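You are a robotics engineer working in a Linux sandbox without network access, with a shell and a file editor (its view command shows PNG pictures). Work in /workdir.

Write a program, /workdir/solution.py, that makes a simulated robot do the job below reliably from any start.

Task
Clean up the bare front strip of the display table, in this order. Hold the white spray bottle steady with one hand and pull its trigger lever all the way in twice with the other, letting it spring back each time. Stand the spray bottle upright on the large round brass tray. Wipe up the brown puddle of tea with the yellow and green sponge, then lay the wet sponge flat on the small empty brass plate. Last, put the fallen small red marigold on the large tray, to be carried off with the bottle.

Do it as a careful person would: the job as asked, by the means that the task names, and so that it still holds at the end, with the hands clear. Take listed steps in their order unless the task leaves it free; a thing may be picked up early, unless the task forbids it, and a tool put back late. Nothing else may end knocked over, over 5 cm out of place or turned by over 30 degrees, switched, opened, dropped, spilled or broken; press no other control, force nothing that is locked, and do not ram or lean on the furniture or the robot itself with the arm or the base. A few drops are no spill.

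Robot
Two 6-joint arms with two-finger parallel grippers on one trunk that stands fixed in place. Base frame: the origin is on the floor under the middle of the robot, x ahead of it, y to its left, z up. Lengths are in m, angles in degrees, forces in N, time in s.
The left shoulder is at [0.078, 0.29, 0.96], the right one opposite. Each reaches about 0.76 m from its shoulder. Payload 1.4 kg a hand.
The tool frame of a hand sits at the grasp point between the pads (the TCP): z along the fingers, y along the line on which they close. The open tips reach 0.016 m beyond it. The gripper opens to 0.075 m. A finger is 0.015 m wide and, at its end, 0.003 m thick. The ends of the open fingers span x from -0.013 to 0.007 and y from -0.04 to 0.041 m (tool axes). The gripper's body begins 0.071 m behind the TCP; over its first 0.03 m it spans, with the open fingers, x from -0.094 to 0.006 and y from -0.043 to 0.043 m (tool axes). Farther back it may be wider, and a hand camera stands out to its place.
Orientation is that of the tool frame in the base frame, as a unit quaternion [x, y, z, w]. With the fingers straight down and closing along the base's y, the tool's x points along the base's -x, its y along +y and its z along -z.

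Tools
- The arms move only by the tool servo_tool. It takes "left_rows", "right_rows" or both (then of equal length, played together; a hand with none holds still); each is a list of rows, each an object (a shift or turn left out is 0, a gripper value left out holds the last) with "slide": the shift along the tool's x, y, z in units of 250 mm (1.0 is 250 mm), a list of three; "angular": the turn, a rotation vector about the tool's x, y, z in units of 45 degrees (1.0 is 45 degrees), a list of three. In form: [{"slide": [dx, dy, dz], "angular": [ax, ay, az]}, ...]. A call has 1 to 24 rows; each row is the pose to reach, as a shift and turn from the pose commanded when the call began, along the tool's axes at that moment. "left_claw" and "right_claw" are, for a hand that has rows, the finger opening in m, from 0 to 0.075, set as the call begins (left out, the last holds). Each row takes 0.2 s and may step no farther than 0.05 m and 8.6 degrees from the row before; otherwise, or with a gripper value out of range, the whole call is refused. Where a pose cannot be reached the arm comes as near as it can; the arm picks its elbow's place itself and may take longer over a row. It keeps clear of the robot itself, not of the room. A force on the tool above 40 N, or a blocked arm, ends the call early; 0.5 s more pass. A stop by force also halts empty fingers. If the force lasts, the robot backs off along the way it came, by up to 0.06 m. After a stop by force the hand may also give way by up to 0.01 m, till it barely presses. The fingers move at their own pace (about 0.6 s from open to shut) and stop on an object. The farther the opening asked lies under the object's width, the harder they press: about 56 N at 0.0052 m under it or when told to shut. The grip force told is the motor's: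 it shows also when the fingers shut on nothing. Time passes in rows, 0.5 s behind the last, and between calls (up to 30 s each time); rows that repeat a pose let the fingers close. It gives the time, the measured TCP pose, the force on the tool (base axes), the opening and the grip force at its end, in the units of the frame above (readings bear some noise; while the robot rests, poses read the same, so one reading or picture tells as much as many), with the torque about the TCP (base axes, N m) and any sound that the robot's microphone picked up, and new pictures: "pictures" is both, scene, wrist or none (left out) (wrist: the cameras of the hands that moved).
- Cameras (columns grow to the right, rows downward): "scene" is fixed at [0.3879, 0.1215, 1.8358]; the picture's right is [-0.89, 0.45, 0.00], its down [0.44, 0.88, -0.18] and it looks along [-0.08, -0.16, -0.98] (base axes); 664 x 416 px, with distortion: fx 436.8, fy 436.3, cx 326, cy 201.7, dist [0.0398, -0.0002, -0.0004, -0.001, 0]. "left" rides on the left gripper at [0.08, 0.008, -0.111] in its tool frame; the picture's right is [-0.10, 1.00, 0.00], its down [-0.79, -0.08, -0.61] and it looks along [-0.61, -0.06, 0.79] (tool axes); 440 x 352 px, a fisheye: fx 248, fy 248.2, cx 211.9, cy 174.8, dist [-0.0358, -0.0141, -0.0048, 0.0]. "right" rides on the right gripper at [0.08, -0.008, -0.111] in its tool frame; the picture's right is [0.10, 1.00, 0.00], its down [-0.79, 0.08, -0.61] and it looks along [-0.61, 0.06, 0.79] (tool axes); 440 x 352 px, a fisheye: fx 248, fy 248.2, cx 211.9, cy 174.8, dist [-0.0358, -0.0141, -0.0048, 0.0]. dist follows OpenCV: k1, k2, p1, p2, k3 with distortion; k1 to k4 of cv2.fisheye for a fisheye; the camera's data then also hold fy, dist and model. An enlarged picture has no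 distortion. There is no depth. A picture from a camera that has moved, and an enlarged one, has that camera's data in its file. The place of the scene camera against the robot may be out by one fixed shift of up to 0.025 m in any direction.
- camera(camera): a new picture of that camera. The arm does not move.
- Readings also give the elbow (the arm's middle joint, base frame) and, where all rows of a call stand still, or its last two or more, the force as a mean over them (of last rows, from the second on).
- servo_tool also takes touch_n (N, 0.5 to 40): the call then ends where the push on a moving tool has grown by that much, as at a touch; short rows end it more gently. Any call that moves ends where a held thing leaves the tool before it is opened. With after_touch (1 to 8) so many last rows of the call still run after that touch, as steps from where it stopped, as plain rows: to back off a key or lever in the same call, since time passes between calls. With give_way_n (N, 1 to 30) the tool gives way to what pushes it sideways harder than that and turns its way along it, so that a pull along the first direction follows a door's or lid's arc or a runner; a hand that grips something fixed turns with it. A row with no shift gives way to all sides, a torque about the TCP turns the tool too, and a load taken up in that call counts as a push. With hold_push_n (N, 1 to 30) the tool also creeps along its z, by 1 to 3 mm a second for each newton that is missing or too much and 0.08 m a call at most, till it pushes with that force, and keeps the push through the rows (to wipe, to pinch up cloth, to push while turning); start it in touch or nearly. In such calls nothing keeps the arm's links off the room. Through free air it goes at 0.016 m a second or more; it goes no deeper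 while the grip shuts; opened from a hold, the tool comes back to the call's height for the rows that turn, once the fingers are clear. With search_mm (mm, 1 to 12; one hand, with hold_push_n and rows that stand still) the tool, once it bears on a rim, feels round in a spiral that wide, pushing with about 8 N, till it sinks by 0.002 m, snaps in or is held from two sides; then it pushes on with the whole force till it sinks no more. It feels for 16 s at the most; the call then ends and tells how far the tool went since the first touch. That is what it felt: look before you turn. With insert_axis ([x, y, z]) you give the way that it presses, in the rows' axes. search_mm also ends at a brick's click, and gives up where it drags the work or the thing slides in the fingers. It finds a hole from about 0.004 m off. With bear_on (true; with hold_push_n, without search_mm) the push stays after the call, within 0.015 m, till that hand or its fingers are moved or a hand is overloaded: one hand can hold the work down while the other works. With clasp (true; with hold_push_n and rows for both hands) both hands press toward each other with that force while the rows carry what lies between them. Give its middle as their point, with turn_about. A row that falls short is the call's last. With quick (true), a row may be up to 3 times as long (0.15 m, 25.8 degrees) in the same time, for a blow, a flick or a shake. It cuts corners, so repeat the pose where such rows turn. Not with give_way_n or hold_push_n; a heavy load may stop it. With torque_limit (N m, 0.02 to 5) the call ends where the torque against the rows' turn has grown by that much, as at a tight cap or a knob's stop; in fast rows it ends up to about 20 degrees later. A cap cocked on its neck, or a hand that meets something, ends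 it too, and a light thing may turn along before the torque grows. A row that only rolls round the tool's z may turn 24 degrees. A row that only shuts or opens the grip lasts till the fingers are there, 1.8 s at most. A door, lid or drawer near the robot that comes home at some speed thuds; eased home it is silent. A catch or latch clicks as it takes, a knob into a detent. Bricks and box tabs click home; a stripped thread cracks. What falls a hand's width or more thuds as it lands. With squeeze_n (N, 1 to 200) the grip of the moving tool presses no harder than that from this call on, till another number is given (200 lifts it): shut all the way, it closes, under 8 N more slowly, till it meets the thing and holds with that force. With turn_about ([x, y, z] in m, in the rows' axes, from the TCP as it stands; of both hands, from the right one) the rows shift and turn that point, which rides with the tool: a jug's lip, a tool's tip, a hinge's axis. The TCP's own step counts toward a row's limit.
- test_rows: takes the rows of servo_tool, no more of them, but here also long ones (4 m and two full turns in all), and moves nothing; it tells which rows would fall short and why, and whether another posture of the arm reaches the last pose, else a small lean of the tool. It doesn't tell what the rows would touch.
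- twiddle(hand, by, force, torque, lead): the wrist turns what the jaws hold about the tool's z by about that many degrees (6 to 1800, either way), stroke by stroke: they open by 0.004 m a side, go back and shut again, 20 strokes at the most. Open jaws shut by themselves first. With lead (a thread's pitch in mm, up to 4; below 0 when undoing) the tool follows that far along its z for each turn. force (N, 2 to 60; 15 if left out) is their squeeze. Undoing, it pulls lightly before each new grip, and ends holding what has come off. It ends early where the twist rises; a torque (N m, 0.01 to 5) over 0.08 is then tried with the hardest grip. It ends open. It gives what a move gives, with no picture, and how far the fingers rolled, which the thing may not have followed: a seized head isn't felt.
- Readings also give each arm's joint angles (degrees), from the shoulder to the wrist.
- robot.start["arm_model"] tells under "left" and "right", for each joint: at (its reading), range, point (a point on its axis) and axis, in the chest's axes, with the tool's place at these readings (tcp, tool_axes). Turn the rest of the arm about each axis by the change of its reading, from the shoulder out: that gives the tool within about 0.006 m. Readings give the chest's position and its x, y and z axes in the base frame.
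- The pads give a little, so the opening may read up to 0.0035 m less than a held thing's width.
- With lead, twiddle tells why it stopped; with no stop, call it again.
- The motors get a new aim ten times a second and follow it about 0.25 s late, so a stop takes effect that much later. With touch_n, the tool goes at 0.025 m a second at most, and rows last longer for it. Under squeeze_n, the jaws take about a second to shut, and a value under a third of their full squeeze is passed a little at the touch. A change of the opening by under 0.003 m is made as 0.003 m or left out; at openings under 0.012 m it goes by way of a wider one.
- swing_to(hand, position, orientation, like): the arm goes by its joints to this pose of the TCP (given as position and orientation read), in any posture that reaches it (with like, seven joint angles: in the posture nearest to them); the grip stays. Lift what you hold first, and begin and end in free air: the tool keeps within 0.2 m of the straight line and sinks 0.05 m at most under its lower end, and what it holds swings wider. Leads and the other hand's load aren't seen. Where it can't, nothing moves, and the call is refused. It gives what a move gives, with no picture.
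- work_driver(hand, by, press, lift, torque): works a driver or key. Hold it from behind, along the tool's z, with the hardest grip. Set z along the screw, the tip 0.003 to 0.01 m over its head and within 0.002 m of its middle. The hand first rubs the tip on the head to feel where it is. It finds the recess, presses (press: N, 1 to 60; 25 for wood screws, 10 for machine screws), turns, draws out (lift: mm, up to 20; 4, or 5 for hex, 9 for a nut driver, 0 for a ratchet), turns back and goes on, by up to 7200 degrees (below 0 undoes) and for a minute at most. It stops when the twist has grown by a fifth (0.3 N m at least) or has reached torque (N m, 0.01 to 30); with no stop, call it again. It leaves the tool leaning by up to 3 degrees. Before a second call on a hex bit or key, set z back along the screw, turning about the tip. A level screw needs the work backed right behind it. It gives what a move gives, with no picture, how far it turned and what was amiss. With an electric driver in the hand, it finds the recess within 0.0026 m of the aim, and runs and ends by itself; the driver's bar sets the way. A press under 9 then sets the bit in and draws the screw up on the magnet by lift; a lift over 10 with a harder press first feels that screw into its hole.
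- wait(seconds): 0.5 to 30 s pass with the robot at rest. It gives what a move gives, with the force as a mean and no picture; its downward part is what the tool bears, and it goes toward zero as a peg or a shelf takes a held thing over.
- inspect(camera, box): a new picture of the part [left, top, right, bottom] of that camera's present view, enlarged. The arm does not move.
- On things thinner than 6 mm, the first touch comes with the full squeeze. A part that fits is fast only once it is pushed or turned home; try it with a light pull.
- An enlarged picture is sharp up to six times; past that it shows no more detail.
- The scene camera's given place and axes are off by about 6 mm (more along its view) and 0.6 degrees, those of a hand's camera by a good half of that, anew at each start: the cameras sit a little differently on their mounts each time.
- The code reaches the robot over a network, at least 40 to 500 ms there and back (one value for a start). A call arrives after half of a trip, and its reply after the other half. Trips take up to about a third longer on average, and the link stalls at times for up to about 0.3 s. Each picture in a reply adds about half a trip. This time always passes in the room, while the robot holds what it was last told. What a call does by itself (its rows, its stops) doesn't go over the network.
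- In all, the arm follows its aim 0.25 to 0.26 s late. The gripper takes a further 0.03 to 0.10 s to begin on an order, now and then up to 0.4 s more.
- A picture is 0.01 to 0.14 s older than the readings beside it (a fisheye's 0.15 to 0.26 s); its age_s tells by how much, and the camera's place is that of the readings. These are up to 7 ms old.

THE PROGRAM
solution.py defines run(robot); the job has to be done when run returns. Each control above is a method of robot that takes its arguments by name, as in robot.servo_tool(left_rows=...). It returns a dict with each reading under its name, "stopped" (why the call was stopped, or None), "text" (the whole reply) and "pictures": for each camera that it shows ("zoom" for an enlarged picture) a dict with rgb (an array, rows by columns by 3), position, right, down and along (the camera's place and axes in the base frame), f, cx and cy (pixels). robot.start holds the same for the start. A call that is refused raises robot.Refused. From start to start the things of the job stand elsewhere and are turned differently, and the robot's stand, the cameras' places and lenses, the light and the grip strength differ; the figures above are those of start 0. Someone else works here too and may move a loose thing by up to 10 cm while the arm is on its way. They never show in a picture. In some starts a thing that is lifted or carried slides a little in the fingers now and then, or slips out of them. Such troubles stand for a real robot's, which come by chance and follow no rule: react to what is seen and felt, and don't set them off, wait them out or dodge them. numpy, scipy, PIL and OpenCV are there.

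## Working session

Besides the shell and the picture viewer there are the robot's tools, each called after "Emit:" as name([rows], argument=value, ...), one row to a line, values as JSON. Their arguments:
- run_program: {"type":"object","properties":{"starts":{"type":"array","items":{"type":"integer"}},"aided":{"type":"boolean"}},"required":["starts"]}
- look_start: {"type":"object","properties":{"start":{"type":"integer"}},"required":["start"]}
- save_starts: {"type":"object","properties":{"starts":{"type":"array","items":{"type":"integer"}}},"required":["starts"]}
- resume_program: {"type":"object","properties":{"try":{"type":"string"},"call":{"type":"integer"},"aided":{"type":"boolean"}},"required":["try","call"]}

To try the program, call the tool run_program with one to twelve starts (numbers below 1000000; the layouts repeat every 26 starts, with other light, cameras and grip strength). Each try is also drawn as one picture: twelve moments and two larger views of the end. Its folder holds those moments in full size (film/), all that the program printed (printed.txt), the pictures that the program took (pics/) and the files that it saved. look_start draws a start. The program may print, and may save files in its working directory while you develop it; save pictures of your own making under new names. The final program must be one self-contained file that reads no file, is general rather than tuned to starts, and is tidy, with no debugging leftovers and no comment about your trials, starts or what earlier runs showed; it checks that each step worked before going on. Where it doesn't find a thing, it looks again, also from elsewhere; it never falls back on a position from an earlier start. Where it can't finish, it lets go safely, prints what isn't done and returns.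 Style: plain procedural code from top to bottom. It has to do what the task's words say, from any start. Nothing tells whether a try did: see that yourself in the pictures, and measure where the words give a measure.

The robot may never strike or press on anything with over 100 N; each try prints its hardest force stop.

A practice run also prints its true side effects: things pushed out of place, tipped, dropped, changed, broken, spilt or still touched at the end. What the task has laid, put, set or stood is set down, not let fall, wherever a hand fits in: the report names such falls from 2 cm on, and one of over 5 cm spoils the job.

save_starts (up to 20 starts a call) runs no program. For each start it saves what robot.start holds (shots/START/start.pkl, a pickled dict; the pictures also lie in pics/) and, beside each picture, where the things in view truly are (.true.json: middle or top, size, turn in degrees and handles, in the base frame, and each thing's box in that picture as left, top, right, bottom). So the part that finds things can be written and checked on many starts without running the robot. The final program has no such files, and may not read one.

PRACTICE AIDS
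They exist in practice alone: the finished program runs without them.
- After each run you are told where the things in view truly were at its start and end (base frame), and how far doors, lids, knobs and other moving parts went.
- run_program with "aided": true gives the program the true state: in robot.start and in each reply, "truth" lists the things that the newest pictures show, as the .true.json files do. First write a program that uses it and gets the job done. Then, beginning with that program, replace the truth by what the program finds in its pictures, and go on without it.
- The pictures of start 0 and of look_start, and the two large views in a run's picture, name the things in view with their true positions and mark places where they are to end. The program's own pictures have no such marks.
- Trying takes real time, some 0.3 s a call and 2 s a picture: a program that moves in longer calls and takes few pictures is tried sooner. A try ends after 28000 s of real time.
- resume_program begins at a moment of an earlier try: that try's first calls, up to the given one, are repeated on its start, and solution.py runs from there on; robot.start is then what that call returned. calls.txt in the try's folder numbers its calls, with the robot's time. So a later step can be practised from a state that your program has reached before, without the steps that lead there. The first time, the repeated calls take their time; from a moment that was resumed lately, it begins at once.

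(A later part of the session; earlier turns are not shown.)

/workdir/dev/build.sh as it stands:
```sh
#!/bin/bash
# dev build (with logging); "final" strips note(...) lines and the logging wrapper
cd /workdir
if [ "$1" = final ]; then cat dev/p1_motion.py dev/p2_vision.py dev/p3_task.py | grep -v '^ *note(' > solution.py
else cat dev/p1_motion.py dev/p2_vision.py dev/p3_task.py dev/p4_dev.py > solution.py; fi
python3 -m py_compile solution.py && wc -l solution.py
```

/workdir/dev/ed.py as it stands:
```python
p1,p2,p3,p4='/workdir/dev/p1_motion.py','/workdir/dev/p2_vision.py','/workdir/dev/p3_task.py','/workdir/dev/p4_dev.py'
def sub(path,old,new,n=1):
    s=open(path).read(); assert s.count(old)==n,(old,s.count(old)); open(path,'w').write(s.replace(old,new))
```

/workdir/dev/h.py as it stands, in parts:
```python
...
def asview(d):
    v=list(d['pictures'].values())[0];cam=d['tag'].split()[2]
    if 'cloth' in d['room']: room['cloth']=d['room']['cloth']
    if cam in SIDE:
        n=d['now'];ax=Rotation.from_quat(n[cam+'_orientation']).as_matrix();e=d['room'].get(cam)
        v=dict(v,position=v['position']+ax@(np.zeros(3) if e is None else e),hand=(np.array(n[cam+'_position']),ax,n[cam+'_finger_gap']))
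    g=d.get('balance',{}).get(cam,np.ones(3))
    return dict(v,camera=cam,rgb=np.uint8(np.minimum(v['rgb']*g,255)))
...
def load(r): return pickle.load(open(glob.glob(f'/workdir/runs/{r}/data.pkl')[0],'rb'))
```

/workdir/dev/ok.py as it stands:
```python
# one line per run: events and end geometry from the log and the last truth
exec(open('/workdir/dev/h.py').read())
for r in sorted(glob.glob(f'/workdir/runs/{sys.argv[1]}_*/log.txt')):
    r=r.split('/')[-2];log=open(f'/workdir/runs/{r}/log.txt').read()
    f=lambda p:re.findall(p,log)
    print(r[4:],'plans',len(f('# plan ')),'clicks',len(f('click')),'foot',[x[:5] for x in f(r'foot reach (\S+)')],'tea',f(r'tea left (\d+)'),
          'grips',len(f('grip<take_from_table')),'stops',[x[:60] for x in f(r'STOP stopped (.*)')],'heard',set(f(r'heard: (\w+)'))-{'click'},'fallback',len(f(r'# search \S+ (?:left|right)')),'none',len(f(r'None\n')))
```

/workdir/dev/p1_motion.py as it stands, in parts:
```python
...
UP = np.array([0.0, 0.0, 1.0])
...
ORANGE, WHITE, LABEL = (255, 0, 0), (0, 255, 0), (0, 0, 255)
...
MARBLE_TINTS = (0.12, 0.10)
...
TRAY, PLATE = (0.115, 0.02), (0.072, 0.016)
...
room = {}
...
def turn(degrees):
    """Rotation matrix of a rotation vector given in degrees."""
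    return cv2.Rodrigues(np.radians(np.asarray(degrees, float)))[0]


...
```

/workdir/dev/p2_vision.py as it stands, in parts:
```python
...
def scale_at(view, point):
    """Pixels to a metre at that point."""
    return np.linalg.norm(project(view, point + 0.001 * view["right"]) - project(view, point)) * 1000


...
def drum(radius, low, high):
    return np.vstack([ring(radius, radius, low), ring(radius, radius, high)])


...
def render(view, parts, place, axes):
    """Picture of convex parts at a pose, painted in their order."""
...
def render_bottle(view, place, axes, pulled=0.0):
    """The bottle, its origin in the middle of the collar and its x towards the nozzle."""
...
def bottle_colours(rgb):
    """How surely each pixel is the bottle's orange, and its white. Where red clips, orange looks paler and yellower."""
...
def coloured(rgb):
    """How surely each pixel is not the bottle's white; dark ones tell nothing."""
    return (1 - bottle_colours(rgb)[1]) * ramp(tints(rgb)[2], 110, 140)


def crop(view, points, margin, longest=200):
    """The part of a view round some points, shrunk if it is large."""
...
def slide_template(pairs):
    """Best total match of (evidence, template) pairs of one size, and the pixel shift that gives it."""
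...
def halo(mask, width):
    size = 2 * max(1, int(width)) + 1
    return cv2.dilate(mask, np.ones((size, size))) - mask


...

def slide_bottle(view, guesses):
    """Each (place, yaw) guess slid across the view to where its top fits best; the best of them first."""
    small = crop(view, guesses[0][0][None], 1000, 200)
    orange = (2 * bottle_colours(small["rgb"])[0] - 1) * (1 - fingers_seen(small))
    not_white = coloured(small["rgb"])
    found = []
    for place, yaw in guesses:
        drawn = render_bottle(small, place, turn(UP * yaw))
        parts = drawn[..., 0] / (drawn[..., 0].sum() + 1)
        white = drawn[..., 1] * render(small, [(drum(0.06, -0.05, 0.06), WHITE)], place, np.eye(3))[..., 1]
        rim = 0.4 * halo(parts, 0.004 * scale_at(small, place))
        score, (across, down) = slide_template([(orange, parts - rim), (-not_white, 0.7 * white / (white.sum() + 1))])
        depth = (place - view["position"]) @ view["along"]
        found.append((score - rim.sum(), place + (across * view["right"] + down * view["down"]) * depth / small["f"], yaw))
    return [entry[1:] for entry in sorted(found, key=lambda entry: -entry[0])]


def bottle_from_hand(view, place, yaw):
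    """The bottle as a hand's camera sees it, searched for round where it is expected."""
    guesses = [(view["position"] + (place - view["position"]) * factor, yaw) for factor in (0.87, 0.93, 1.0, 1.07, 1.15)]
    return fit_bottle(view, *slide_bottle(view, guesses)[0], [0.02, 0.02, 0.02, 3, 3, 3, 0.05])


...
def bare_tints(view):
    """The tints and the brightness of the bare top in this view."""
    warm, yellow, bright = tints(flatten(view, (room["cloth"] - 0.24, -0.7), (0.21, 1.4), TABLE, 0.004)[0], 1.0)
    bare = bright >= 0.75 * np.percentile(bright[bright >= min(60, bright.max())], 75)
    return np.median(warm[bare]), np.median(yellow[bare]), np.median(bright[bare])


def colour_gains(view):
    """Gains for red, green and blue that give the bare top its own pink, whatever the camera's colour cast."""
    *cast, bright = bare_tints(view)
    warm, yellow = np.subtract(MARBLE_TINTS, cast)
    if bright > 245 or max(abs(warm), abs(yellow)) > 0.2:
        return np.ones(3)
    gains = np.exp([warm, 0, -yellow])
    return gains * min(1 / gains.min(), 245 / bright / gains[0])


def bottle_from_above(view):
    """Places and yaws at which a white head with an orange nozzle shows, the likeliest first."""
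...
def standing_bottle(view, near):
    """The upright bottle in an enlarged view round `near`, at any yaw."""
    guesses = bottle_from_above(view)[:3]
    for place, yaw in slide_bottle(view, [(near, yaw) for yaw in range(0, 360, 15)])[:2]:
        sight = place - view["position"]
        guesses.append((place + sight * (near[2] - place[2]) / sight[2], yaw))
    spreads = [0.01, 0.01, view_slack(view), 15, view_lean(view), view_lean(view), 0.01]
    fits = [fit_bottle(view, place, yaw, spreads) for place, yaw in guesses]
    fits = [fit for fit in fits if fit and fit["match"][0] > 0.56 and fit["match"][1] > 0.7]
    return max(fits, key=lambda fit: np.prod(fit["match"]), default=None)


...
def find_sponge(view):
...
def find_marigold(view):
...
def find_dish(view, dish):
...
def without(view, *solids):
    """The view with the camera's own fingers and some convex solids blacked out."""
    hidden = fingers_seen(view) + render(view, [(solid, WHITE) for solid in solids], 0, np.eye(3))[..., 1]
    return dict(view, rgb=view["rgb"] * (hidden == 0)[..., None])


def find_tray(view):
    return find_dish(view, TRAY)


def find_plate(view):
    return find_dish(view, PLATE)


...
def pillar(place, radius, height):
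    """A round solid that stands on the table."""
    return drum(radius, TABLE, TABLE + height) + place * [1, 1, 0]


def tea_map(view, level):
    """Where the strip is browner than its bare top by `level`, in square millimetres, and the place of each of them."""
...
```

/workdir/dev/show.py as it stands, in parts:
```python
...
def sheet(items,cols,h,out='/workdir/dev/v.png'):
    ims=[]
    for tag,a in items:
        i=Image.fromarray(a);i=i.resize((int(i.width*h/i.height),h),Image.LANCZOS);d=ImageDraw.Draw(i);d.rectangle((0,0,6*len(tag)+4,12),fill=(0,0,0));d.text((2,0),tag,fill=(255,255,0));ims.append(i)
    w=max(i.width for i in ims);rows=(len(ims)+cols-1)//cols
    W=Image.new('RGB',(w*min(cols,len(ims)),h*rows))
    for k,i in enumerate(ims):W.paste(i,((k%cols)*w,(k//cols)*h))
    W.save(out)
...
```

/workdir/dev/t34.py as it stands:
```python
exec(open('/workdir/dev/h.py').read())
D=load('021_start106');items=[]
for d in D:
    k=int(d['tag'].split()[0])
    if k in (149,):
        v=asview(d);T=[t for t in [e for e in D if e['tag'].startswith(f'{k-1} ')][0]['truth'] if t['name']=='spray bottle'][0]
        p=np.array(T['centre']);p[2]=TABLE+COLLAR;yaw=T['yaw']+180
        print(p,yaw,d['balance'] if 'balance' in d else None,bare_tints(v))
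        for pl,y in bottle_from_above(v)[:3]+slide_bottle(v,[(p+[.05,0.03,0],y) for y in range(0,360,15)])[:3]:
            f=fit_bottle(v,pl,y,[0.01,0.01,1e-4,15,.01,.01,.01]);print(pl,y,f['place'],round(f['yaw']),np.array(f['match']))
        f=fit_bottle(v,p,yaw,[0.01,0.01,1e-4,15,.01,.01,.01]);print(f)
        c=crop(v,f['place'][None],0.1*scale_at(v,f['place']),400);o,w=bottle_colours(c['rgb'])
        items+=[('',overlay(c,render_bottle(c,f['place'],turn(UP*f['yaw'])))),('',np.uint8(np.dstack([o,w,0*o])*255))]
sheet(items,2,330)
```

```bash
cd /workdir && python3 - <<'EOF'
exec(open('/workdir/dev/ed.py').read())
s=open(p2).read();a=s.index('def slide_bottle');b=s.index('def bottle_from_hand')
s=s[:a]+'''def slide_bottle(view, guesses):
    """Each (place, yaw) guess slid across the view to where its top fits best; the best of them first."""
    small = crop(view, guesses[0][0][None], 1000, 240)
    orange, plain = bottle_colours(small["rgb"])[0], 1 - coloured(small["rgb"])
    found = []
    for place, yaw in guesses:
        drawn = render_bottle(small, place, turn(UP * yaw))
        parts = drawn[..., 0] / (drawn[..., 0].sum() + 1)
        white = drawn[..., 1] * render(small, [(drum(0.06, -0.05, 0.06), WHITE)], place, np.eye(3))[..., 1]
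        rim = halo(parts, 0.004 * scale_at(small, place))
        score, (across, down) = slide_template([(orange, parts - 0.4 * rim), (plain, 0.35 * white / (white.sum() + 1))])
        depth = (place - view["position"]) @ view["along"]
        found.append((score, place + (across * view["right"] + down * view["down"]) * depth / small["f"], yaw))
    return [entry[1:] for entry in sorted(found, key=lambda entry: -entry[0])]


'''+s[b:]
open(p2,'w').write(s)
EOF
python3 dev/t34.py | head -7; python3 dev/t31.py;  python3 dev/t35.py '0[23][0-9]' 2>&1 | sed 's/np.float[0-9]*//g' | cut -c1-700
```

```text
[0.51 0.27 0.97] 146.0 {'scene': array([1.06, 1.  , 1.03]), 'right': array([1.  , 1.03, 1.12]), 'left': array([1.  , 1.02, 1.09])} (np.float32(0.13941312), np.float32(0.10105443), np.float32(214.44437))
[0.49 0.25 0.97] 110 [0.5  0.25 0.97] 111 [0.51 0.86]
[0.53 0.32 0.97] 200 [0.53 0.32 0.97] 201 [0.46 0.83]
[0.52 0.27 0.97] 140 [0.52 0.27 0.97] 145 [0.78 0.76]
[0.51 0.26 0.98] 135 [0.51 0.26 0.98] 130 [0.52 0.87]
[0.52 0.27 0.98] 150 [0.52 0.27 0.98] 146 [0.77 0.75]
[0.5  0.25 0.98] 120 [0.5  0.25 0.98] 115 [0.49 0.87]
292
[[150.     0.03   0.03   0.73   0.31   0.73   0.31]
 [193.38   0.05   0.05   0.79   0.37   0.79   0.37]
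 [224.     0.13   0.1    0.83   0.52   0.83   0.53]
 [249.     0.56   0.55   0.88   0.67   0.87   0.66]
 [255.     2.69   2.27   0.92   0.95   0.92   0.95]
 [255.     6.17   5.14   0.94   0.98   0.94   0.98]
 [255.    43.22  43.25   0.95   0.99   0.95   0.98]]
021_start14 left 0 [220.     5.89   2.35   0.86   0.9    0.86   0.9 ]
021_start14 left 1 [227.    10.06   2.76   0.89   0.88   0.86   0.86]
026_start144 left 0 [225.     3.2    1.39   0.86   0.85   0.86   0.85]
028_start151 left 1 [255.     2.94   0.2    0.91   0.61   0.86   0.61]
029_start150 left 0 [255.     3.32   0.11   0.84   0.6    0.84   0.6 ]
198 188 [[0.68 0.73 0.78 0.85 0.91]
 [0.76 0.83 0.89 0.95 0.99]
 [0.01 0.04 0.08 0.59 6.  ]
 [0.89 0.92 0.97 1.14 1.68]]
wrong [('023124', '87', 'scene', (0.0478111397067302), (0.0483847671472375), (-2.924492478250585), ((0.87587917), (0.9651763)), 1.2725486840000002), ('031174', '95', 'left', (0.11537713546273168), (0.009052562795599201), (-104.02187364001875), ((0.64436775), (0.8469385)), 1.281844423999999)]
missed []
```

```bash
cd /workdir && python3 - <<'EOF'
exec(open('/workdir/dev/ed.py').read())
sub(p2,'range(0, 360, 15)])[:2]','range(0, 360, 15)])[:3]')
sub(p2,'fit["match"][0] > 0.56 and fit["match"][1] > 0.7','fit["match"][0] > 0.58 and fit["match"][1] > 0.65')
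EOF
dev/build.sh
```

```text
1414 solution.py
```

Emit:
run_program(starts=[174,177,182,183,184,185,186,187], aided=true)

```text
start 174: the program ran to its end; ended at 270 s after 176 calls; force stops 0; side effects: sponge was laid on the spill, not wiped over it; picture: runs/032_start174/film.png
truly, at the start (base frame, m): spray bottle middle [0.576, -0.085, 0.885], turned -22.0 degrees; large brass tray middle [0.49, 0.208, 0.76], turned 83.0 degrees; sponge middle [0.405, -0.168, 0.766]; empty brass plate middle [0.499, -0.36, 0.758], turned -151.0 degrees; red marigold middle [0.609, 0.0, 0.762], turned -111.0 degrees
truly, at the end (base frame, m): spray bottle middle [0.501, 0.228, 0.889], turned -42.0 degrees; spray bottle trigger middle [0.474, 0.252, 0.979], turned to -0.0 degrees (shut 0.0, open 20.0); large brass tray middle [0.49, 0.208, 0.76], turned 83.0 degrees; sponge middle [0.405, -0.168, 0.766]; empty brass plate middle [0.499, -0.36, 0.758], turned -151.0 degrees; red marigold middle [0.609, 0.0, 0.762], turned -111.0 degrees
truly, parts that move: spray bottle trigger turns from 0 (shut) to 20 (open) degrees: -0 at the start, -0 to 20 on the way, -0 at the end; canopy tassel turns from -60 (shut) to 60 (open) degrees: 0 at the start, 0 to 0 on the way, 0 at the end; canopy tassel turns from -60 (shut) to 60 (open) degrees: 0 at the start, 0 to 0 on the way, 0 at the end; canopy tassel turns from -60 (shut) to 60 (open) degrees: 0 at the start, 0 to 0 on the way, 0 at the end; rose-frocked doll rider turns from -70 (shut) to 70 (open) degrees: -0 at the start, -0 to -0 on the way, -0 at the end; blue-frocked doll rider turns from -70 (shut) to 70 (open) degrees: -0 at the start, -0 to -0 on the way, -0 at the end; umbrella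 ride canopy turns from 0 (shut) to 360 (open) degrees: -0 at the start, -0 to -0 on the way, -0 at the end; canopy tassel turns from -60 (shut) to 60 (open) degrees: 0 at the start, 0 to 0 on the way, 0 at the end
Not done, or not seen to be done: wiping up the tea; laying the sponge on the plate; putting the marigold on the tray

start 177: the program ran to its end; ended at 251 s after 162 calls; force stops 0; side effects: none; picture: runs/032_start177/film.png
truly, at the start (base frame, m): spray bottle middle [0.601, -0.006, 0.885], turned 102.0 degrees; large brass tray middle [0.462, 0.255, 0.76], turned -94.0 degrees; sponge middle [0.41, -0.266, 0.766]; empty brass plate middle [0.569, -0.297, 0.758], turned 103.0 degrees; red marigold middle [0.561, 0.101, 0.762], turned -81.0 degrees
truly, at the end (base frame, m): spray bottle middle [0.461, 0.25, 0.889], turned 141.0 degrees; spray bottle trigger middle [0.489, 0.227, 0.979], turned to -0.0 degrees (shut 0.0, open 20.0); large brass tray middle [0.462, 0.255, 0.76], turned -94.0 degrees; sponge middle [0.571, -0.296, 0.77]; empty brass plate middle [0.569, -0.297, 0.758], turned 103.0 degrees; red marigold middle [0.407, 0.185, 0.766], turned -24.0 degrees
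truly, parts that move: spray bottle trigger turns from 0 (shut) to 20 (open) degrees: -0 at the start, -0 to 20 on the way, -0 at the end; blue-frocked doll rider turns from -70 (shut) to 70 (open) degrees: -0 at the start, -0 to -0 on the way, -0 at the end; rose-frocked doll rider turns from -70 (shut) to 70 (open) degrees: -0 at the start, -0 to -0 on the way, -0 at the end; umbrella ride canopy turns from 0 (shut) to 360 (open) degrees: -0 at the start, -0 to -0 on the way, -0 at the end; purple-frocked doll's right arm turns from 0 (shut) to 130 (open) degrees: 2 at the start, 2 to 2 on the way, 2 at the end; black-hatted doll rider turns from -70 (shut) to 70 (open) degrees: 0 at the start, 0 to 0 on the way, 0 at the end; canopy tassel turns from -60 (shut) to 60 (open) degrees: -0 at the start, -0 to -0 on the way, -0 at the end; floral-frocked doll rider turns from -70 (shut) to 70 (open) degrees: -0 at the start, -0 to -0 on the way, -0 at the end
The whole job is done.

start 182: the program ran to its end; ended at 271 s after 208 calls; force stops 0; side effects: none; picture: runs/032_start182/film.png
truly, at the start (base frame, m): spray bottle middle [0.498, -0.168, 0.885], turned -97.0 degrees; spray bottle trigger middle [0.503, -0.131, 0.975], turned to -0.0 degrees (shut 0.0, open 20.0); large brass tray middle [0.441, 0.246, 0.76], turned 166.0 degrees; sponge middle [0.392, -0.143, 0.766]; empty brass plate middle [0.41, -0.361, 0.758], turned -59.0 degrees; red marigold middle [0.413, 0.058, 0.762], turned -113.0 degrees
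truly, at the end (base frame, m): spray bottle middle [0.45, 0.241, 0.889], turned 142.0 degrees; spray bottle trigger middle [0.479, 0.218, 0.979], turned to -0.0 degrees (shut 0.0, open 20.0); large brass tray middle [0.441, 0.246, 0.76], turned 166.0 degrees; sponge middle [0.41, -0.361, 0.77]; empty brass plate middle [0.41, -0.361, 0.758], turned -59.0 degrees; red marigold middle [0.383, 0.182, 0.766], turned -23.0 degrees
truly, parts that move: spray bottle trigger turns from 0 (shut) to 20 (open) degrees: -0 at the start, -0 to 20 on the way, -0 at the end; swing switch turns from 0 (shut) to 24 (open) degrees: -0 at the start, -0 to -0 on the way, -0 at the end; umbrella switch turns from 0 (shut) to 24 (open) degrees: -0 at the start, -0 to -0 on the way, -0 at the end; carousel switch turns from 0 (shut) to 24 (open) degrees: -0 at the start, -0 to -0 on the way, -0 at the end; lights switch turns from 0 (shut) to 24 (open) degrees: 24 at the start, 24 to 24 on the way, 24 at the end; blonde doll's left arm turns from 0 (shut) to 130 (open) degrees: 6 at the start, 6 to 6 on the way, 6 at the end; blonde doll's right arm turns from 0 (shut) to 130 (open) degrees: 61.5 at the start, 61.5 to 61.5 on the way, 61.5 at the end; rose-frocked doll rider turns from -70 (shut) to 70 (open) degrees: -0 at the start, -0 to -0 on the way, -0 at the end
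The whole job is done.

start 183: the program ran to its end; ended at 227 s after 159 calls; force stops 0; side effects: none; picture: runs/032_start183/film.png
truly, at the start (base frame, m): spray bottle middle [0.516, -0.032, 0.885], turned 122.0 degrees; spray bottle trigger middle [0.536, -0.063, 0.975], turned to -0.0 degrees (shut 0.0, open 20.0); large brass tray middle [0.445, 0.386, 0.76], turned -81.0 degrees; sponge middle [0.38, -0.042, 0.766]; empty brass plate middle [0.477, -0.212, 0.758], turned 128.0 degrees; red marigold middle [0.513, 0.09, 0.762], turned -176.0 degrees; clay dancer figurine middle [0.641, 0.387, 0.823], turned 2.0 degrees; carousel switch middle [0.674, -0.429, 0.802], turned to -0.0 degrees (shut 0.0, open 24.0); umbrella switch middle [0.674, -0.382, 0.802], turned to -0.0 degrees (shut 0.0, open 24.0); yellow sari doll middle [0.666, 0.051, 0.841], turned 90.0 degrees; lights switch middle [0.675, -0.476, 0.802], turned to 24.0 degrees (shut 0.0, open 24.0); swing switch middle [0.674, -0.335, 0.802], turned to -0.0 degrees (shut 0.0, open 24.0)
truly, at the end (base frame, m): spray bottle middle [0.454, 0.381, 0.889], turned 164.0 degrees; large brass tray middle [0.445, 0.386, 0.76], turned -81.0 degrees; sponge middle [0.479, -0.21, 0.77]; empty brass plate middle [0.477, -0.212, 0.758], turned 128.0 degrees; red marigold middle [0.417, 0.311, 0.766], turned -82.0 degrees
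truly, parts that move: spray bottle trigger turns from 0 (shut) to 20 (open) degrees: -0 at the start, -0 to 20 on the way, -0 at the end; carousel switch turns from 0 (shut) to 24 (open) degrees: -0 at the start, -0 to -0 on the way, -0 at the end; umbrella switch turns from 0 (shut) to 24 (open) degrees: -0 at the start, -0 to -0 on the way, -0 at the end; lights switch turns from 0 (shut) to 24 (open) degrees: 24 at the start, 24 to 24 on the way, 24 at the end; swing switch turns from 0 (shut) to 24 (open) degrees: -0 at the start, -0 to -0 on the way, -0 at the end; blue-frocked doll rider turns from -70 (shut) to 70 (open) degrees: -0 at the start, -0 to -0 on the way, -0 at the end; rose-frocked doll rider turns from -70 (shut) to 70 (open) degrees: -0 at the start, -0 to -0 on the way, -0 at the end; umbrella ride canopy turns from 0 (shut) to 360 (open) degrees: -0 at the start, -0 to -0 on the way, -0 at the end
The whole job is done.

start 184: the program ran to its end; ended at 216 s after 171 calls; force stops 0; side effects: none; picture: runs/032_start184/film.png
truly, at the start (base frame, m): spray bottle middle [0.563, -0.089, 0.885], turned -89.0 degrees; spray bottle trigger middle [0.563, -0.053, 0.975], turned to -0.0 degrees (shut 0.0, open 20.0); large brass tray middle [0.508, 0.255, 0.76], turned -93.0 degrees; sponge middle [0.462, -0.109, 0.766]; empty brass plate middle [0.453, -0.306, 0.758], turned -73.0 degrees; red marigold middle [0.546, 0.08, 0.762], turned -132.0 degrees; yellow sari doll middle [0.695, 0.051, 0.841], turned 90.0 degrees
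truly, at the end (base frame, m): spray bottle middle [0.518, 0.263, 0.889], turned -34.0 degrees; spray bottle trigger middle [0.488, 0.284, 0.979], turned to -0.0 degrees (shut 0.0, open 20.0); large brass tray middle [0.508, 0.255, 0.76], turned -93.0 degrees; sponge middle [0.454, -0.306, 0.77]; empty brass plate middle [0.453, -0.306, 0.758], turned -73.0 degrees; red marigold middle [0.473, 0.18, 0.766], turned -58.0 degrees
truly, parts that move: spray bottle trigger turns from 0 (shut) to 20 (open) degrees: -0 at the start, -0 to 20 on the way, -0 at the end; rose-frocked doll rider turns from -70 (shut) to 70 (open) degrees: -0 at the start, -0 to -0 on the way, -0 at the end; blue-frocked doll rider turns from -70 (shut) to 70 (open) degrees: -0 at the start, -0 to -0 on the way, -0 at the end; umbrella ride canopy turns from 0 (shut) to 360 (open) degrees: -0 at the start, -0 to -0 on the way, -0 at the end; canopy tassel turns from -60 (shut) to 60 (open) degrees: 0 at the start, 0 to 0 on the way, 0 at the end; canopy tassel turns from -60 (shut) to 60 (open) degrees: 0 at the start, 0 to 0 on the way, 0 at the end; swing switch turns from 0 (shut) to 24 (open) degrees: -0 at the start, -0 to -0 on the way, -0 at the end; blonde doll's right arm turns from 0 (shut) to 130 (open) degrees: 61.5 at the start, 61.5 to 61.5 on the way, 61.5 at the end
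The whole job is done.

start 185: the program ran to its end; ended at 182 s after 153 calls; force stops 0; side effects: none; picture: runs/032_start185/film.png
truly, at the start (base frame, m): spray bottle middle [0.518, -0.09, 0.885], turned 104.0 degrees; spray bottle trigger middle [0.526, -0.126, 0.975], turned to -0.0 degrees (shut 0.0, open 20.0); large brass tray middle [0.416, 0.31, 0.76], turned -125.0 degrees; sponge middle [0.339, -0.102, 0.766]; empty brass plate middle [0.415, -0.256, 0.758], turned -83.0 degrees; red marigold middle [0.503, 0.066, 0.762], turned -167.0 degrees; yellow sari doll middle [0.665, 0.001, 0.841], turned 90.0 degrees; clay dancer figurine middle [0.641, 0.337, 0.823], turned 2.0 degrees
truly, at the end (base frame, m): spray bottle middle [0.408, 0.303, 0.889], turned 151.0 degrees; spray bottle trigger middle [0.44, 0.286, 0.979], turned to -0.0 degrees (shut 0.0, open 20.0); large brass tray middle [0.416, 0.31, 0.76], turned -125.0 degrees; sponge middle [0.418, -0.253, 0.77]; empty brass plate middle [0.415, -0.256, 0.758], turned -83.0 degrees; red marigold middle [0.379, 0.241, 0.766], turned -80.0 degrees
truly, parts that move: spray bottle trigger turns from 0 (shut) to 20 (open) degrees: -0 at the start, -0 to 20 on the way, -0 at the end; blue-frocked doll rider turns from -70 (shut) to 70 (open) degrees: -0 at the start, -0 to -0 on the way, -0 at the end; rose-frocked doll rider turns from -70 (shut) to 70 (open) degrees: -0 at the start, -0 to -0 on the way, -0 at the end; canopy tassel turns from -60 (shut) to 60 (open) degrees: 0 at the start, 0 to 0 on the way, 0 at the end; canopy tassel turns from -60 (shut) to 60 (open) degrees: 0 at the start, 0 to 0 on the way, 0 at the end; umbrella ride canopy turns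 from 0 (shut) to 360 (open) degrees: -0 at the start, -0 to -0 on the way, -0 at the end; swing switch turns from 0 (shut) to 24 (open) degrees: -0 at the start, -0 to -0 on the way, -0 at the end; floral-frocked doll rider turns from -70 (shut) to 70 (open) degrees: -0 at the start, -0 to -0 on the way, -0 at the end
The whole job is done.

start 186: the program ran to its end; ended at 314 s after 196 calls; force stops 0; side effects: none; picture: runs/032_start186/film.png
truly, at the start (base frame, m): spray bottle middle [0.55, -0.138, 0.885], turned -90.0 degrees; spray bottle trigger middle [0.55, -0.101, 0.975], turned to -0.0 degrees (shut 0.0, open 20.0); large brass tray middle [0.464, 0.232, 0.76], turned 72.0 degrees; sponge middle [0.425, -0.141, 0.766]; empty brass plate middle [0.434, -0.304, 0.758], turned -110.0 degrees; red marigold middle [0.579, 0.015, 0.762], turned 11.0 degrees
truly, at the end (base frame, m): spray bottle middle [0.473, 0.242, 0.889], turned 141.0 degrees; spray bottle trigger middle [0.502, 0.22, 0.979], turned to -0.0 degrees (shut 0.0, open 20.0); large brass tray middle [0.464, 0.232, 0.76], turned 72.0 degrees; sponge middle [0.433, -0.303, 0.77]; empty brass plate middle [0.434, -0.304, 0.758], turned -110.0 degrees; red marigold middle [0.425, 0.163, 0.766], turned 88.0 degrees
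truly, parts that move: spray bottle trigger turns from 0 (shut) to 20 (open) degrees: -0 at the start, -0 to 20 on the way, -0 at the end; swing switch turns from 0 (shut) to 24 (open) degrees: -0 at the start, -0 to -0 on the way, -0 at the end; umbrella switch turns from 0 (shut) to 24 (open) degrees: -0 at the start, -0 to -0 on the way, -0 at the end; carousel switch turns from 0 (shut) to 24 (open) degrees: -0 at the start, -0 to -0 on the way, -0 at the end; lights switch turns from 0 (shut) to 24 (open) degrees: 24 at the start, 24 to 24 on the way, 24 at the end; blonde doll's right arm turns from 0 (shut) to 130 (open) degrees: 61.5 at the start, 61.5 to 61.5 on the way, 61.5 at the end; rose-frocked doll rider turns from -70 (shut) to 70 (open) degrees: -0 at the start, -0 to -0 on the way, -0 at the end; canopy tassel turns from -60 (shut) to 60 (open) degrees: 0 at the start, 0 to 0 on the way, 0 at the end
The whole job is done.

start 187: the program ran to its end; ended at 335 s after 258 calls; force stops 0; side effects: none; picture: runs/032_start187/film.png
truly, at the start (base frame, m): spray bottle middle [0.525, -0.03, 0.885], turned -78.0 degrees; spray bottle trigger middle [0.518, 0.006, 0.975], turned to -0.0 degrees (shut 0.0, open 20.0); large brass tray middle [0.464, 0.348, 0.76], turned 98.0 degrees; sponge middle [0.344, -0.047, 0.766]; empty brass plate middle [0.472, -0.207, 0.758], turned -112.0 degrees; red marigold middle [0.498, 0.08, 0.762], turned 121.0 degrees; clay dancer figurine middle [0.641, 0.387, 0.823], turned 2.0 degrees; carousel switch middle [0.674, -0.429, 0.802], turned to -0.0 degrees (shut 0.0, open 24.0); umbrella switch middle [0.674, -0.382, 0.802], turned to -0.0 degrees (shut 0.0, open 24.0); lights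 switch middle [0.675, -0.476, 0.802], turned to 24.0 degrees (shut 0.0, open 24.0); yellow sari doll middle [0.662, 0.051, 0.841], turned 90.0 degrees; swing switch middle [0.674, -0.335, 0.802], turned to -0.0 degrees (shut 0.0, open 24.0)
truly, at the end (base frame, m): spray bottle middle [0.456, 0.368, 0.889], turned -26.0 degrees; spray bottle trigger middle [0.423, 0.384, 0.979], turned to -0.0 degrees (shut 0.0, open 20.0); large brass tray middle [0.464, 0.348, 0.76], turned 98.0 degrees; sponge middle [0.475, -0.208, 0.77]; empty brass plate middle [0.472, -0.207, 0.758], turned -112.0 degrees; red marigold middle [0.437, 0.286, 0.766], turned -142.0 degrees
truly, parts that move: spray bottle trigger turns from 0 (shut) to 20 (open) degrees: -0 at the start, -0 to 20 on the way, -0 at the end; carousel switch turns from 0 (shut) to 24 (open) degrees: -0 at the start, -0 to -0 on the way, -0 at the end; umbrella switch turns from 0 (shut) to 24 (open) degrees: -0 at the start, -0 to -0 on the way, -0 at the end; lights switch turns from 0 (shut) to 24 (open) degrees: 24 at the start, 24 to 24 on the way, 24 at the end; swing switch turns from 0 (shut) to 24 (open) degrees: -0 at the start, -0 to -0 on the way, -0 at the end; blue-frocked doll rider turns from -70 (shut) to 70 (open) degrees: -0 at the start, -0 to -0 on the way, -0 at the end; rose-frocked doll rider turns from -70 (shut) to 70 (open) degrees: -0 at the start, -0 to -0 on the way, -0 at the end; umbrella ride canopy turns from 0 (shut) to 360 (open) degrees: -0 at the start, -0 to -0 on the way, -0 at the end
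The whole job is done.
```

```bash
cd /workdir && python3 dev/ok.py 032 | cut -c1-170; grep "# search" runs/032_start174/log.txt | cut -c1-110 | sed -n 5,16p; for s in 182 186 187; do echo == $s; grep -E "None$|STOP|# plan" runs/032_start$s/log.txt | cut -c1-60 | uniq -c | head -14; done
```

```text
start174 plans 1 clicks 2 foot ['0.069', '0.069'] tea [] grips 0 stops [] heard set() fallback 0 none 0
start177 plans 1 clicks 2 foot ['0.056', '0.056'] tea ['0'] grips 2 stops [] heard set() fallback 0 none 0
start182 plans 2 clicks 2 foot ['0.058', '0.058'] tea ['192', '0'] grips 2 stops [] heard set() fallback 0 none 0
start183 plans 1 clicks 2 foot ['0.057', '0.057'] tea ['0'] grips 2 stops [] heard set() fallback 0 none 0
start184 plans 1 clicks 2 foot ['0.067', '0.067'] tea ['0'] grips 2 stops [] heard set() fallback 0 none 0
start185 plans 1 clicks 2 foot ['0.055', '0.055'] tea ['0'] grips 2 stops [] heard set() fallback 0 none 1
start186 plans 2 clicks 2 foot ['0.061', '0.060'] tea ['0'] grips 2 stops [] heard set() fallback 0 none 0
start187 plans 1 clicks 2 foot ['0.091', '0.091'] tea ['0'] grips 2 stops [] heard set() fallback 4 none 41
   # search find_tray scene {place=[0.4982 0.2069 0.77  ] yaw=-2.049e-05 lean=[ 0. -0.] match=0.8243}
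   # search find_sponge scene {place=[ 0.4131 -0.1706  0.782 ] yaw=31.29 lean=[ 0. -0.] match=0.9621}
   # search find_plate scene {place=[0.4524 0.2022 0.766 ] yaw=3.081e-05 lean=[0. 0.] match=0.8573}
   # search find_marigold scene {place=[0.6201 0.0002 0.762 ] yaw=-2.224e-06 lean=[-0.  0.] match=0.7717}
   # search <lambda> scene {place=[ 0.4525 -0.0305  0.75  ] points=4539}
   # search find_sponge scene {place=[ 0.4131 -0.1706  0.782 ] yaw=31.26 lean=[ 0. -0.] match=0.9624}
   # search find_plate scene {place=[0.4525 0.2022 0.766 ] yaw=-4.305e-07 lean=[0. 0.] match=0.8577}
   # search find_marigold scene {place=[0.6202 0.0002 0.762 ] yaw=2.32e-06 lean=[-0.  0.] match=0.7671}
   # search find_sponge scene {place=[ 0.4131 -0.1706  0.782 ] yaw=31.36 lean=[ 0. -0.] match=0.9621}
   # search find_plate scene {place=[0.4524 0.2022 0.766 ] yaw=2.264e-05 lean=[0. 0.] match=0.8578}
   # search find_marigold scene {place=[0.6202 0.0001 0.762 ] yaw=-1.489e-06 lean=[-0.  0.] match=0.7697}
   # search find_sponge scene {place=[ 0.4131 -0.1706  0.782 ] yaw=31.35 lean=[ 0. -0.] match=0.9621}
== 182
      1    # plan (right 70.06 25)
      1    # plan (left -29.56 15)
== 186
      1    # plan (right 72.14 25)
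      1    # plan (left -33.79 15)
== 187
      1    # plan (left -78.65 25)
      1    # tray again None
      3    # candidate None
      1    # search <lambda> scene None
      3    # candidate None
      1    # search <lambda> scene None
      3    # candidate None
      1    # search <lambda> scene None
      3    # candidate None
      1    # search <lambda> scene None
      3    # candidate None
      1    # search <lambda> scene None
      3    # candidate None
      1    # search <lambda> scene None
```

```bash
cd /workdir && grep -n -m3 -A8 "tray again None" runs/032_start187/log.txt | cut -c1-140; grep "# search <lambda> [lr]" runs/032_start187/log.txt | cut -c1-150; python3 - <<'EOF'
exec(open('/workdir/dev/h.py').read())
A=load('032_start174');B=load('032_start187')
a=[d for d in A if 'camera scene search' in d['tag']][-2]
b=[d for d in B if 'carry_to_tray' in d['tag']][1]
c=[d for d in B if 'inspect scene find_bottle' in d['tag'] and int(d['tag'].split()[0])>int(b['tag'].split()[0])][:2]
sheet([(d['tag'],asview(d)['rgb']) for d in [a,b,*c]],2,400)
EOF
```

```text
66:   # tray again None
67-60 lead_bottle<carry_to_tray l n20 at [0.4594 0.3633 0.9998] err [31.4  4.2 44. ] sag [0 1 1] az -25.7 p 25.0 r -0.6 F [1.5, 0.5, -2.5] g
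68-61 note<lead_bottle camera scene T:spray [0.455, 0.367, 0.889] y-26.0 t1 z0.754 trig -0.0
69-   # release [ 0.2357 -0.1234  0.0001] [0.4672 0.3609 0.7418]
70-62 grip<let_go l n5 at [0.4595 0.3629 0.9996] err [ 0.1 -0.4 -0.2] sag [0 1 0] az -25.8 p 25.0 r -0.7 F [0.6, 0.4, -0.2] gap 0.0751 0.0
71-63 let_go<release_bottle l n6 at [0.363  0.4143 1.0032] err [2.5 3.4 3.7] sag [3 4 4] az -25.6 p 24.8 r 0.2 F [3.2, 2.2, 0.4] gap 0.0751 
72-64 fold_to<park l n13 at [0.1476 0.4893 1.0672] err [-1.1 -1.  -2.8] sag [-1 -1 -3] az 64.9 p 60.7 r -0.1 F [1.6, -1.8, -0.6] gap 0.0751 
73-65 look<search camera scene T:spray [0.456, 0.368, 0.889] y-26.0 t0 z0.754 trig -0.0
74-66 look<find_bottle camera scene T:spray [0.456, 0.368, 0.889] y-26.0 t0 z0.754 trig -0.0
   # search <lambda> left {place=[0.4705 0.3791 0.9572] yaw=153.3 lean=[0.6 5.2] match=(0.8655 0.9531)}
   # search <lambda> left {place=[0.4684 0.3788 0.9582] yaw=153.8 lean=[0.7 5. ] match=(0.8625 0.958)}
   # search <lambda> left {place=[0.4679 0.3789 0.9581] yaw=153.9 lean=[0.8 5. ] match=(0.8621 0.948)}
   # search <lambda> left {place=[0.4714 0.3799 0.9573] yaw=153.4 lean=[0.7 5. ] match=(0.8681 0.9559)}
```

View /workdir/dev/v.png

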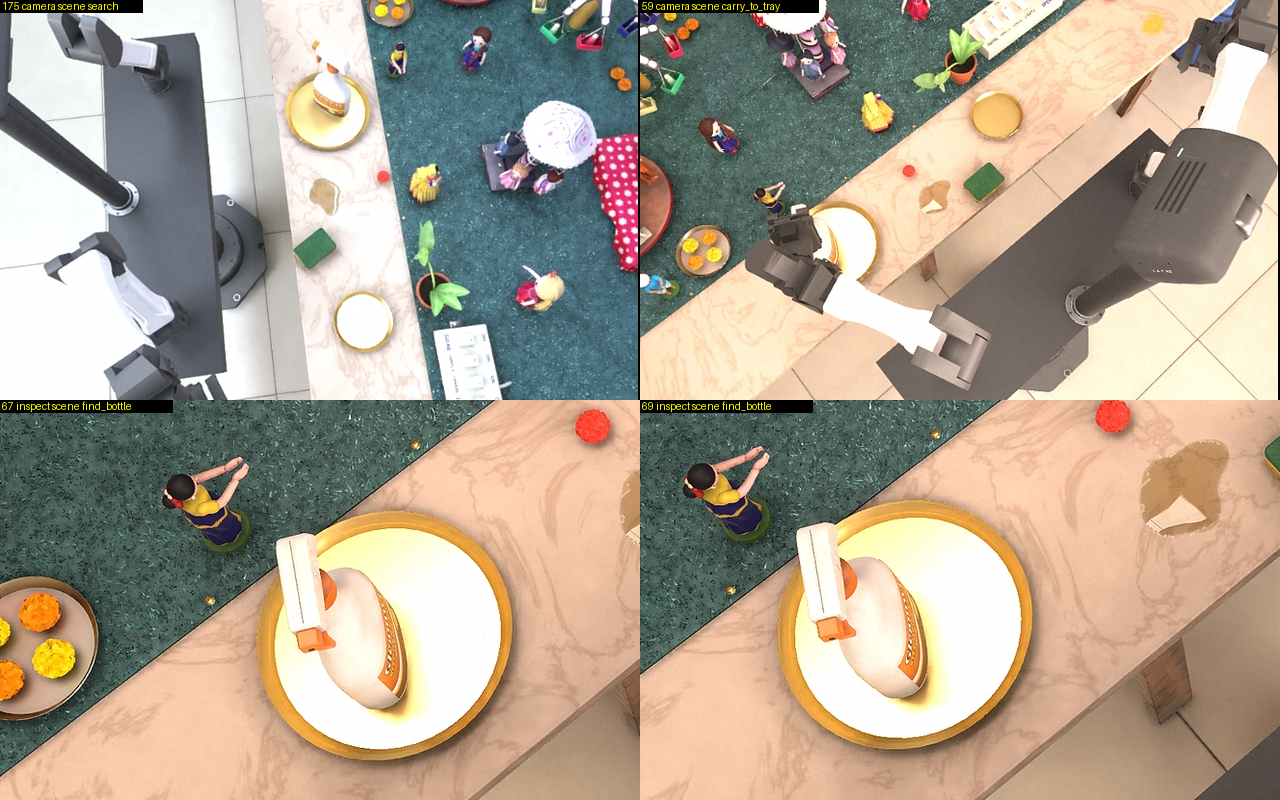

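```bash
cd /workdir && cat > dev/t37.py <<'EOF'
exec(open('/workdir/dev/h.py').read())
for r in sorted(glob.glob('/workdir/runs/0[23]*/data.pkl')):
    r=r.split('/')[-2];D=load(r)
    S=[d for d in D if 'camera scene' in d['tag'] and 'cloth' in d['room']]
    if not S: continue
    raw=lambda d:(asview(d),list(d['pictures'].values())[0])[1]
    b=np.array(bare_tints(raw(S[0])))
    if b[2]>243:
        Z=[d for d in D if 'inspect scene' in d['tag']]
        print(r[:3]+r[9:],b,*[np.array(bare_tints(raw(z))) for z in (Z[0],Z[-1])],*[np.array(bare_tints(raw(z))) for z in Z if 'tea' in z['tag']][:1])
EOF
python3 dev/t37.py
```

```text
021109 [  0.02   0.03 253.69] [  0.06   0.03 247.62] [  0.04   0.02 251.85] [  0.     0.01 253.97]
024137 [  0.08   0.13 244.89] [  0.09   0.13 238.48] [  0.09   0.14 231.27] [  0.02   0.09 246.14]
029165 [  0.1    0.1  248.27] [  0.11   0.1  244.28] [  0.1    0.1  245.76] [  0.09   0.09 252.17]
031174 [  0.03   0.02 253.29] [  0.03   0.02 252.56] [  0.03   0.02 252.82]
032174 [  0.03   0.02 253.29] [  0.03   0.02 252.57] [  0.03   0.02 252.81]
032187 [  0.18   0.17 253.39] [  0.16   0.17 253.81] [  0.2    0.17 249.15] [  0.07   0.16 254.28]
```

```bash
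cd /workdir && python3 - <<'EOF'
exec(open('/workdir/dev/ed.py').read())
sub(p2,'''    """Gains for red, green and blue that give the bare top its own pink, whatever the camera's colour cast."""
    *cast, bright = bare_tints(view)
    warm, yellow = np.subtract(MARBLE_TINTS, cast)
    if bright > 245 or max(abs(warm), abs(yellow)) > 0.2:
        return np.ones(3)
    gains = np.exp([warm, 0, -yellow])
    return gains * min(1 / gains.min(), 245 / bright / gains[0])
''','''    """Gains for red, green and blue that give the bare top its own pink, whatever the camera's colour cast.

    An overexposed top looks paler than it is, so there only a warm cast can be told."""
    *cast, bright = bare_tints(view)
    warm, yellow = np.minimum(np.subtract(MARBLE_TINTS, cast), 0 if bright > 245 else 1)
    if max(abs(warm), abs(yellow)) > 0.2:
        return np.ones(3)
    gains = np.exp([warm, 0, -yellow])
    return gains * min(1 / gains.min(), max(1, 245 / bright) / gains[0])
''')
sub(p2,'''def find_plate(view):
    return find_dish(view, PLATE)
''','''def find_plate(view):
    return find_dish(without(view, pillar(room["tray"]["place"], TRAY[0], TRAY[1])), PLATE)
''')
EOF
cat > dev/t38.py <<'EOF'
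exec(open('/workdir/dev/h.py').read())
def rebal(D,d):
    S=[e for e in D if 'camera scene' in e['tag'] and 'cloth' in e['room']][0];asview(S)
    g=colour_gains(list(S['pictures'].values())[0]);return asview(dict(d,balance={'scene':g})),g
D=load('032_start174');d=[d for d in D if 'camera scene search' in d['tag']][-2];room['tray']=d['room']['tray'];v,g=rebal(D,d);print(g,find_plate(v))
D=load('032_start187')
for d in D:
    k=int(d['tag'].split()[0])
    if k in (67,69): v,g=rebal(D,d);print(g,standing_bottle(v,np.array([.46,.37,.969])))
    if k in (5,6,65) and 'camera' in d['tag']:
        v,g=rebal(D,d);room['tray']=find_tray(v);print(k,[(f and np.round(f['match'],2)) for f in (find_tray(v),find_plate(v),find_sponge(v),find_marigold(v))],bottle_from_above(v)[:2])
    if 'tea_left' in d['tag'] and 'inspect' in d['tag']:
        v,g=rebal(D,d);tea,pl=tea_map(v,0.045);print('tea',(tea&(np.linalg.norm(pl-d['room']['puddle']['place'],axis=-1)<0.07)).sum())
EOF
python3 dev/t38.py | sed 's/np.float[0-9]*//g' | cut -c1-260; dev/build.sh
```

```text
[1. 1. 1.] {'place': array([ 0.51, -0.37,  0.77]), 'yaw': (-4.288105172235741e-06), 'lean': array([ 0., -0.,  0.]), 'match': (0.75366294)}
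5 [(0.79), (0.92), (0.95), (0.84)] [(array([ 0.54, -0.06,  0.97]), np.int64(100)), (array([0.47, 0.  , 0.97]), np.int64(320))]
6 [(0.79), (0.92), (0.95), (0.84)] [(array([ 0.54, -0.06,  0.97]), np.int64(100)), (array([0.47, 0.  , 0.97]), np.int64(320))]
65 [(0.77), (0.92), (0.96), (0.83)] [(array([0.47, 0.35, 0.97]), np.int64(160)), (array([0.43, 0.32, 0.97]), np.int64(100))]
[1.   1.06 1.14] {'place': array([0.47, 0.35, 0.97]), 'yaw': (154.58030596681974), 'lean': array([-0., -0.,  0.]), 'pulled': (0.00021686249240939176), 'match': ((0.8749142), (0.9408688))}
[1.   1.06 1.14] {'place': array([0.47, 0.35, 0.97]), 'yaw': (154.4443013757029), 'lean': array([-0., -0.,  0.]), 'pulled': (0.00021831275099619608), 'match': ((0.87424684), (0.9400821))}
tea 0
1416 solution.py
```

Emit:
save_starts(starts=[200,201,202,203,204,205,206,207,208,209,210,211,212,213,214,215,216,217,218,219])

```text
shots/200: start.pkl, pics/000_scene.true.json, pics/000_right.true.json, pics/000_left.true.json
shots/201: start.pkl, pics/000_scene.true.json, pics/000_right.true.json, pics/000_left.true.json
shots/202: start.pkl, pics/000_scene.true.json, pics/000_right.true.json, pics/000_left.true.json
shots/203: start.pkl, pics/000_scene.true.json, pics/000_right.true.json, pics/000_left.true.json
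shots/204: start.pkl, pics/000_scene.true.json, pics/000_right.true.json, pics/000_left.true.json
shots/205: start.pkl, pics/000_scene.true.json, pics/000_right.true.json, pics/000_left.true.json
shots/206: start.pkl, pics/000_scene.true.json, pics/000_right.true.json, pics/000_left.true.json
shots/207: start.pkl, pics/000_scene.true.json, pics/000_right.true.json, pics/000_left.true.json
shots/208: start.pkl, pics/000_scene.true.json, pics/000_right.true.json, pics/000_left.true.json
shots/209: start.pkl, pics/000_scene.true.json, pics/000_right.true.json, pics/000_left.true.json
shots/210: start.pkl, pics/000_scene.true.json, pics/000_right.true.json, pics/000_left.true.json
shots/211: start.pkl, pics/000_scene.true.json, pics/000_right.true.json, pics/000_left.true.json
shots/212: start.pkl, pics/000_scene.true.json, pics/000_right.true.json, pics/000_left.true.json
shots/213: start.pkl, pics/000_scene.true.json, pics/000_right.true.json, pics/000_left.true.json
shots/214: start.pkl, pics/000_scene.true.json, pics/000_right.true.json, pics/000_left.true.json
shots/215: start.pkl, pics/000_scene.true.json, pics/000_right.true.json, pics/000_left.true.json
shots/216: start.pkl, pics/000_scene.true.json, pics/000_right.true.json, pics/000_left.true.json
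shots/217: start.pkl, pics/000_scene.true.json, pics/000_right.true.json, pics/000_left.true.json
shots/218: start.pkl, pics/000_scene.true.json, pics/000_right.true.json, pics/000_left.true.json
shots/219: start.pkl, pics/000_scene.true.json, pics/000_right.true.json, pics/000_left.true.json
```

Emit:
save_starts(starts=[220,221,222,223,224,225,226,227,228,229,230,231,232,233,234,235,236,237,238,239])

```text
shots/220: start.pkl, pics/000_scene.true.json, pics/000_right.true.json, pics/000_left.true.json
shots/221: start.pkl, pics/000_scene.true.json, pics/000_right.true.json, pics/000_left.true.json
shots/222: start.pkl, pics/000_scene.true.json, pics/000_right.true.json, pics/000_left.true.json
shots/223: start.pkl, pics/000_scene.true.json, pics/000_right.true.json, pics/000_left.true.json
shots/224: start.pkl, pics/000_scene.true.json, pics/000_right.true.json, pics/000_left.true.json
shots/225: start.pkl, pics/000_scene.true.json, pics/000_right.true.json, pics/000_left.true.json
shots/226: start.pkl, pics/000_scene.true.json, pics/000_right.true.json, pics/000_left.true.json
shots/227: start.pkl, pics/000_scene.true.json, pics/000_right.true.json, pics/000_left.true.json
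shots/228: start.pkl, pics/000_scene.true.json, pics/000_right.true.json, pics/000_left.true.json
shots/229: start.pkl, pics/000_scene.true.json, pics/000_right.true.json, pics/000_left.true.json
shots/230: start.pkl, pics/000_scene.true.json, pics/000_right.true.json, pics/000_left.true.json
shots/231: start.pkl, pics/000_scene.true.json, pics/000_right.true.json, pics/000_left.true.json
shots/232: start.pkl, pics/000_scene.true.json, pics/000_right.true.json, pics/000_left.true.json
shots/233: start.pkl, pics/000_scene.true.json, pics/000_right.true.json, pics/000_left.true.json
shots/234: start.pkl, pics/000_scene.true.json, pics/000_right.true.json, pics/000_left.true.json
shots/235: start.pkl, pics/000_scene.true.json, pics/000_right.true.json, pics/000_left.true.json
shots/236: start.pkl, pics/000_scene.true.json, pics/000_right.true.json, pics/000_left.true.json
shots/237: start.pkl, pics/000_scene.true.json, pics/000_right.true.json, pics/000_left.true.json
shots/238: start.pkl, pics/000_scene.true.json, pics/000_right.true.json, pics/000_left.true.json
shots/239: start.pkl, pics/000_scene.true.json, pics/000_right.true.json, pics/000_left.true.json
```

Emit:
save_starts(starts=[240,241,242,243,244,245,246,247,248,249,250,251,252,253,254,255,256,257,258,259])

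```text
shots/240: start.pkl, pics/000_scene.true.json, pics/000_right.true.json, pics/000_left.true.json
shots/241: start.pkl, pics/000_scene.true.json, pics/000_right.true.json, pics/000_left.true.json
shots/242: start.pkl, pics/000_scene.true.json, pics/000_right.true.json, pics/000_left.true.json
shots/243: start.pkl, pics/000_scene.true.json, pics/000_right.true.json, pics/000_left.true.json
shots/244: start.pkl, pics/000_scene.true.json, pics/000_right.true.json, pics/000_left.true.json
shots/245: start.pkl, pics/000_scene.true.json, pics/000_right.true.json, pics/000_left.true.json
shots/246: start.pkl, pics/000_scene.true.json, pics/000_right.true.json, pics/000_left.true.json
shots/247: start.pkl, pics/000_scene.true.json, pics/000_right.true.json, pics/000_left.true.json
shots/248: start.pkl, pics/000_scene.true.json, pics/000_right.true.json, pics/000_left.true.json
shots/249: start.pkl, pics/000_scene.true.json, pics/000_right.true.json, pics/000_left.true.json
shots/250: start.pkl, pics/000_scene.true.json, pics/000_right.true.json, pics/000_left.true.json
shots/251: start.pkl, pics/000_scene.true.json, pics/000_right.true.json, pics/000_left.true.json
shots/252: start.pkl, pics/000_scene.true.json, pics/000_right.true.json, pics/000_left.true.json
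shots/253: start.pkl, pics/000_scene.true.json, pics/000_right.true.json, pics/000_left.true.json
shots/254: start.pkl, pics/000_scene.true.json, pics/000_right.true.json, pics/000_left.true.json
shots/255: start.pkl, pics/000_scene.true.json, pics/000_right.true.json, pics/000_left.true.json
shots/256: start.pkl, pics/000_scene.true.json, pics/000_right.true.json, pics/000_left.true.json
shots/257: start.pkl, pics/000_scene.true.json, pics/000_right.true.json, pics/000_left.true.json
shots/258: start.pkl, pics/000_scene.true.json, pics/000_right.true.json, pics/000_left.true.json
shots/259: start.pkl, pics/000_scene.true.json, pics/000_right.true.json, pics/000_left.true.json
```

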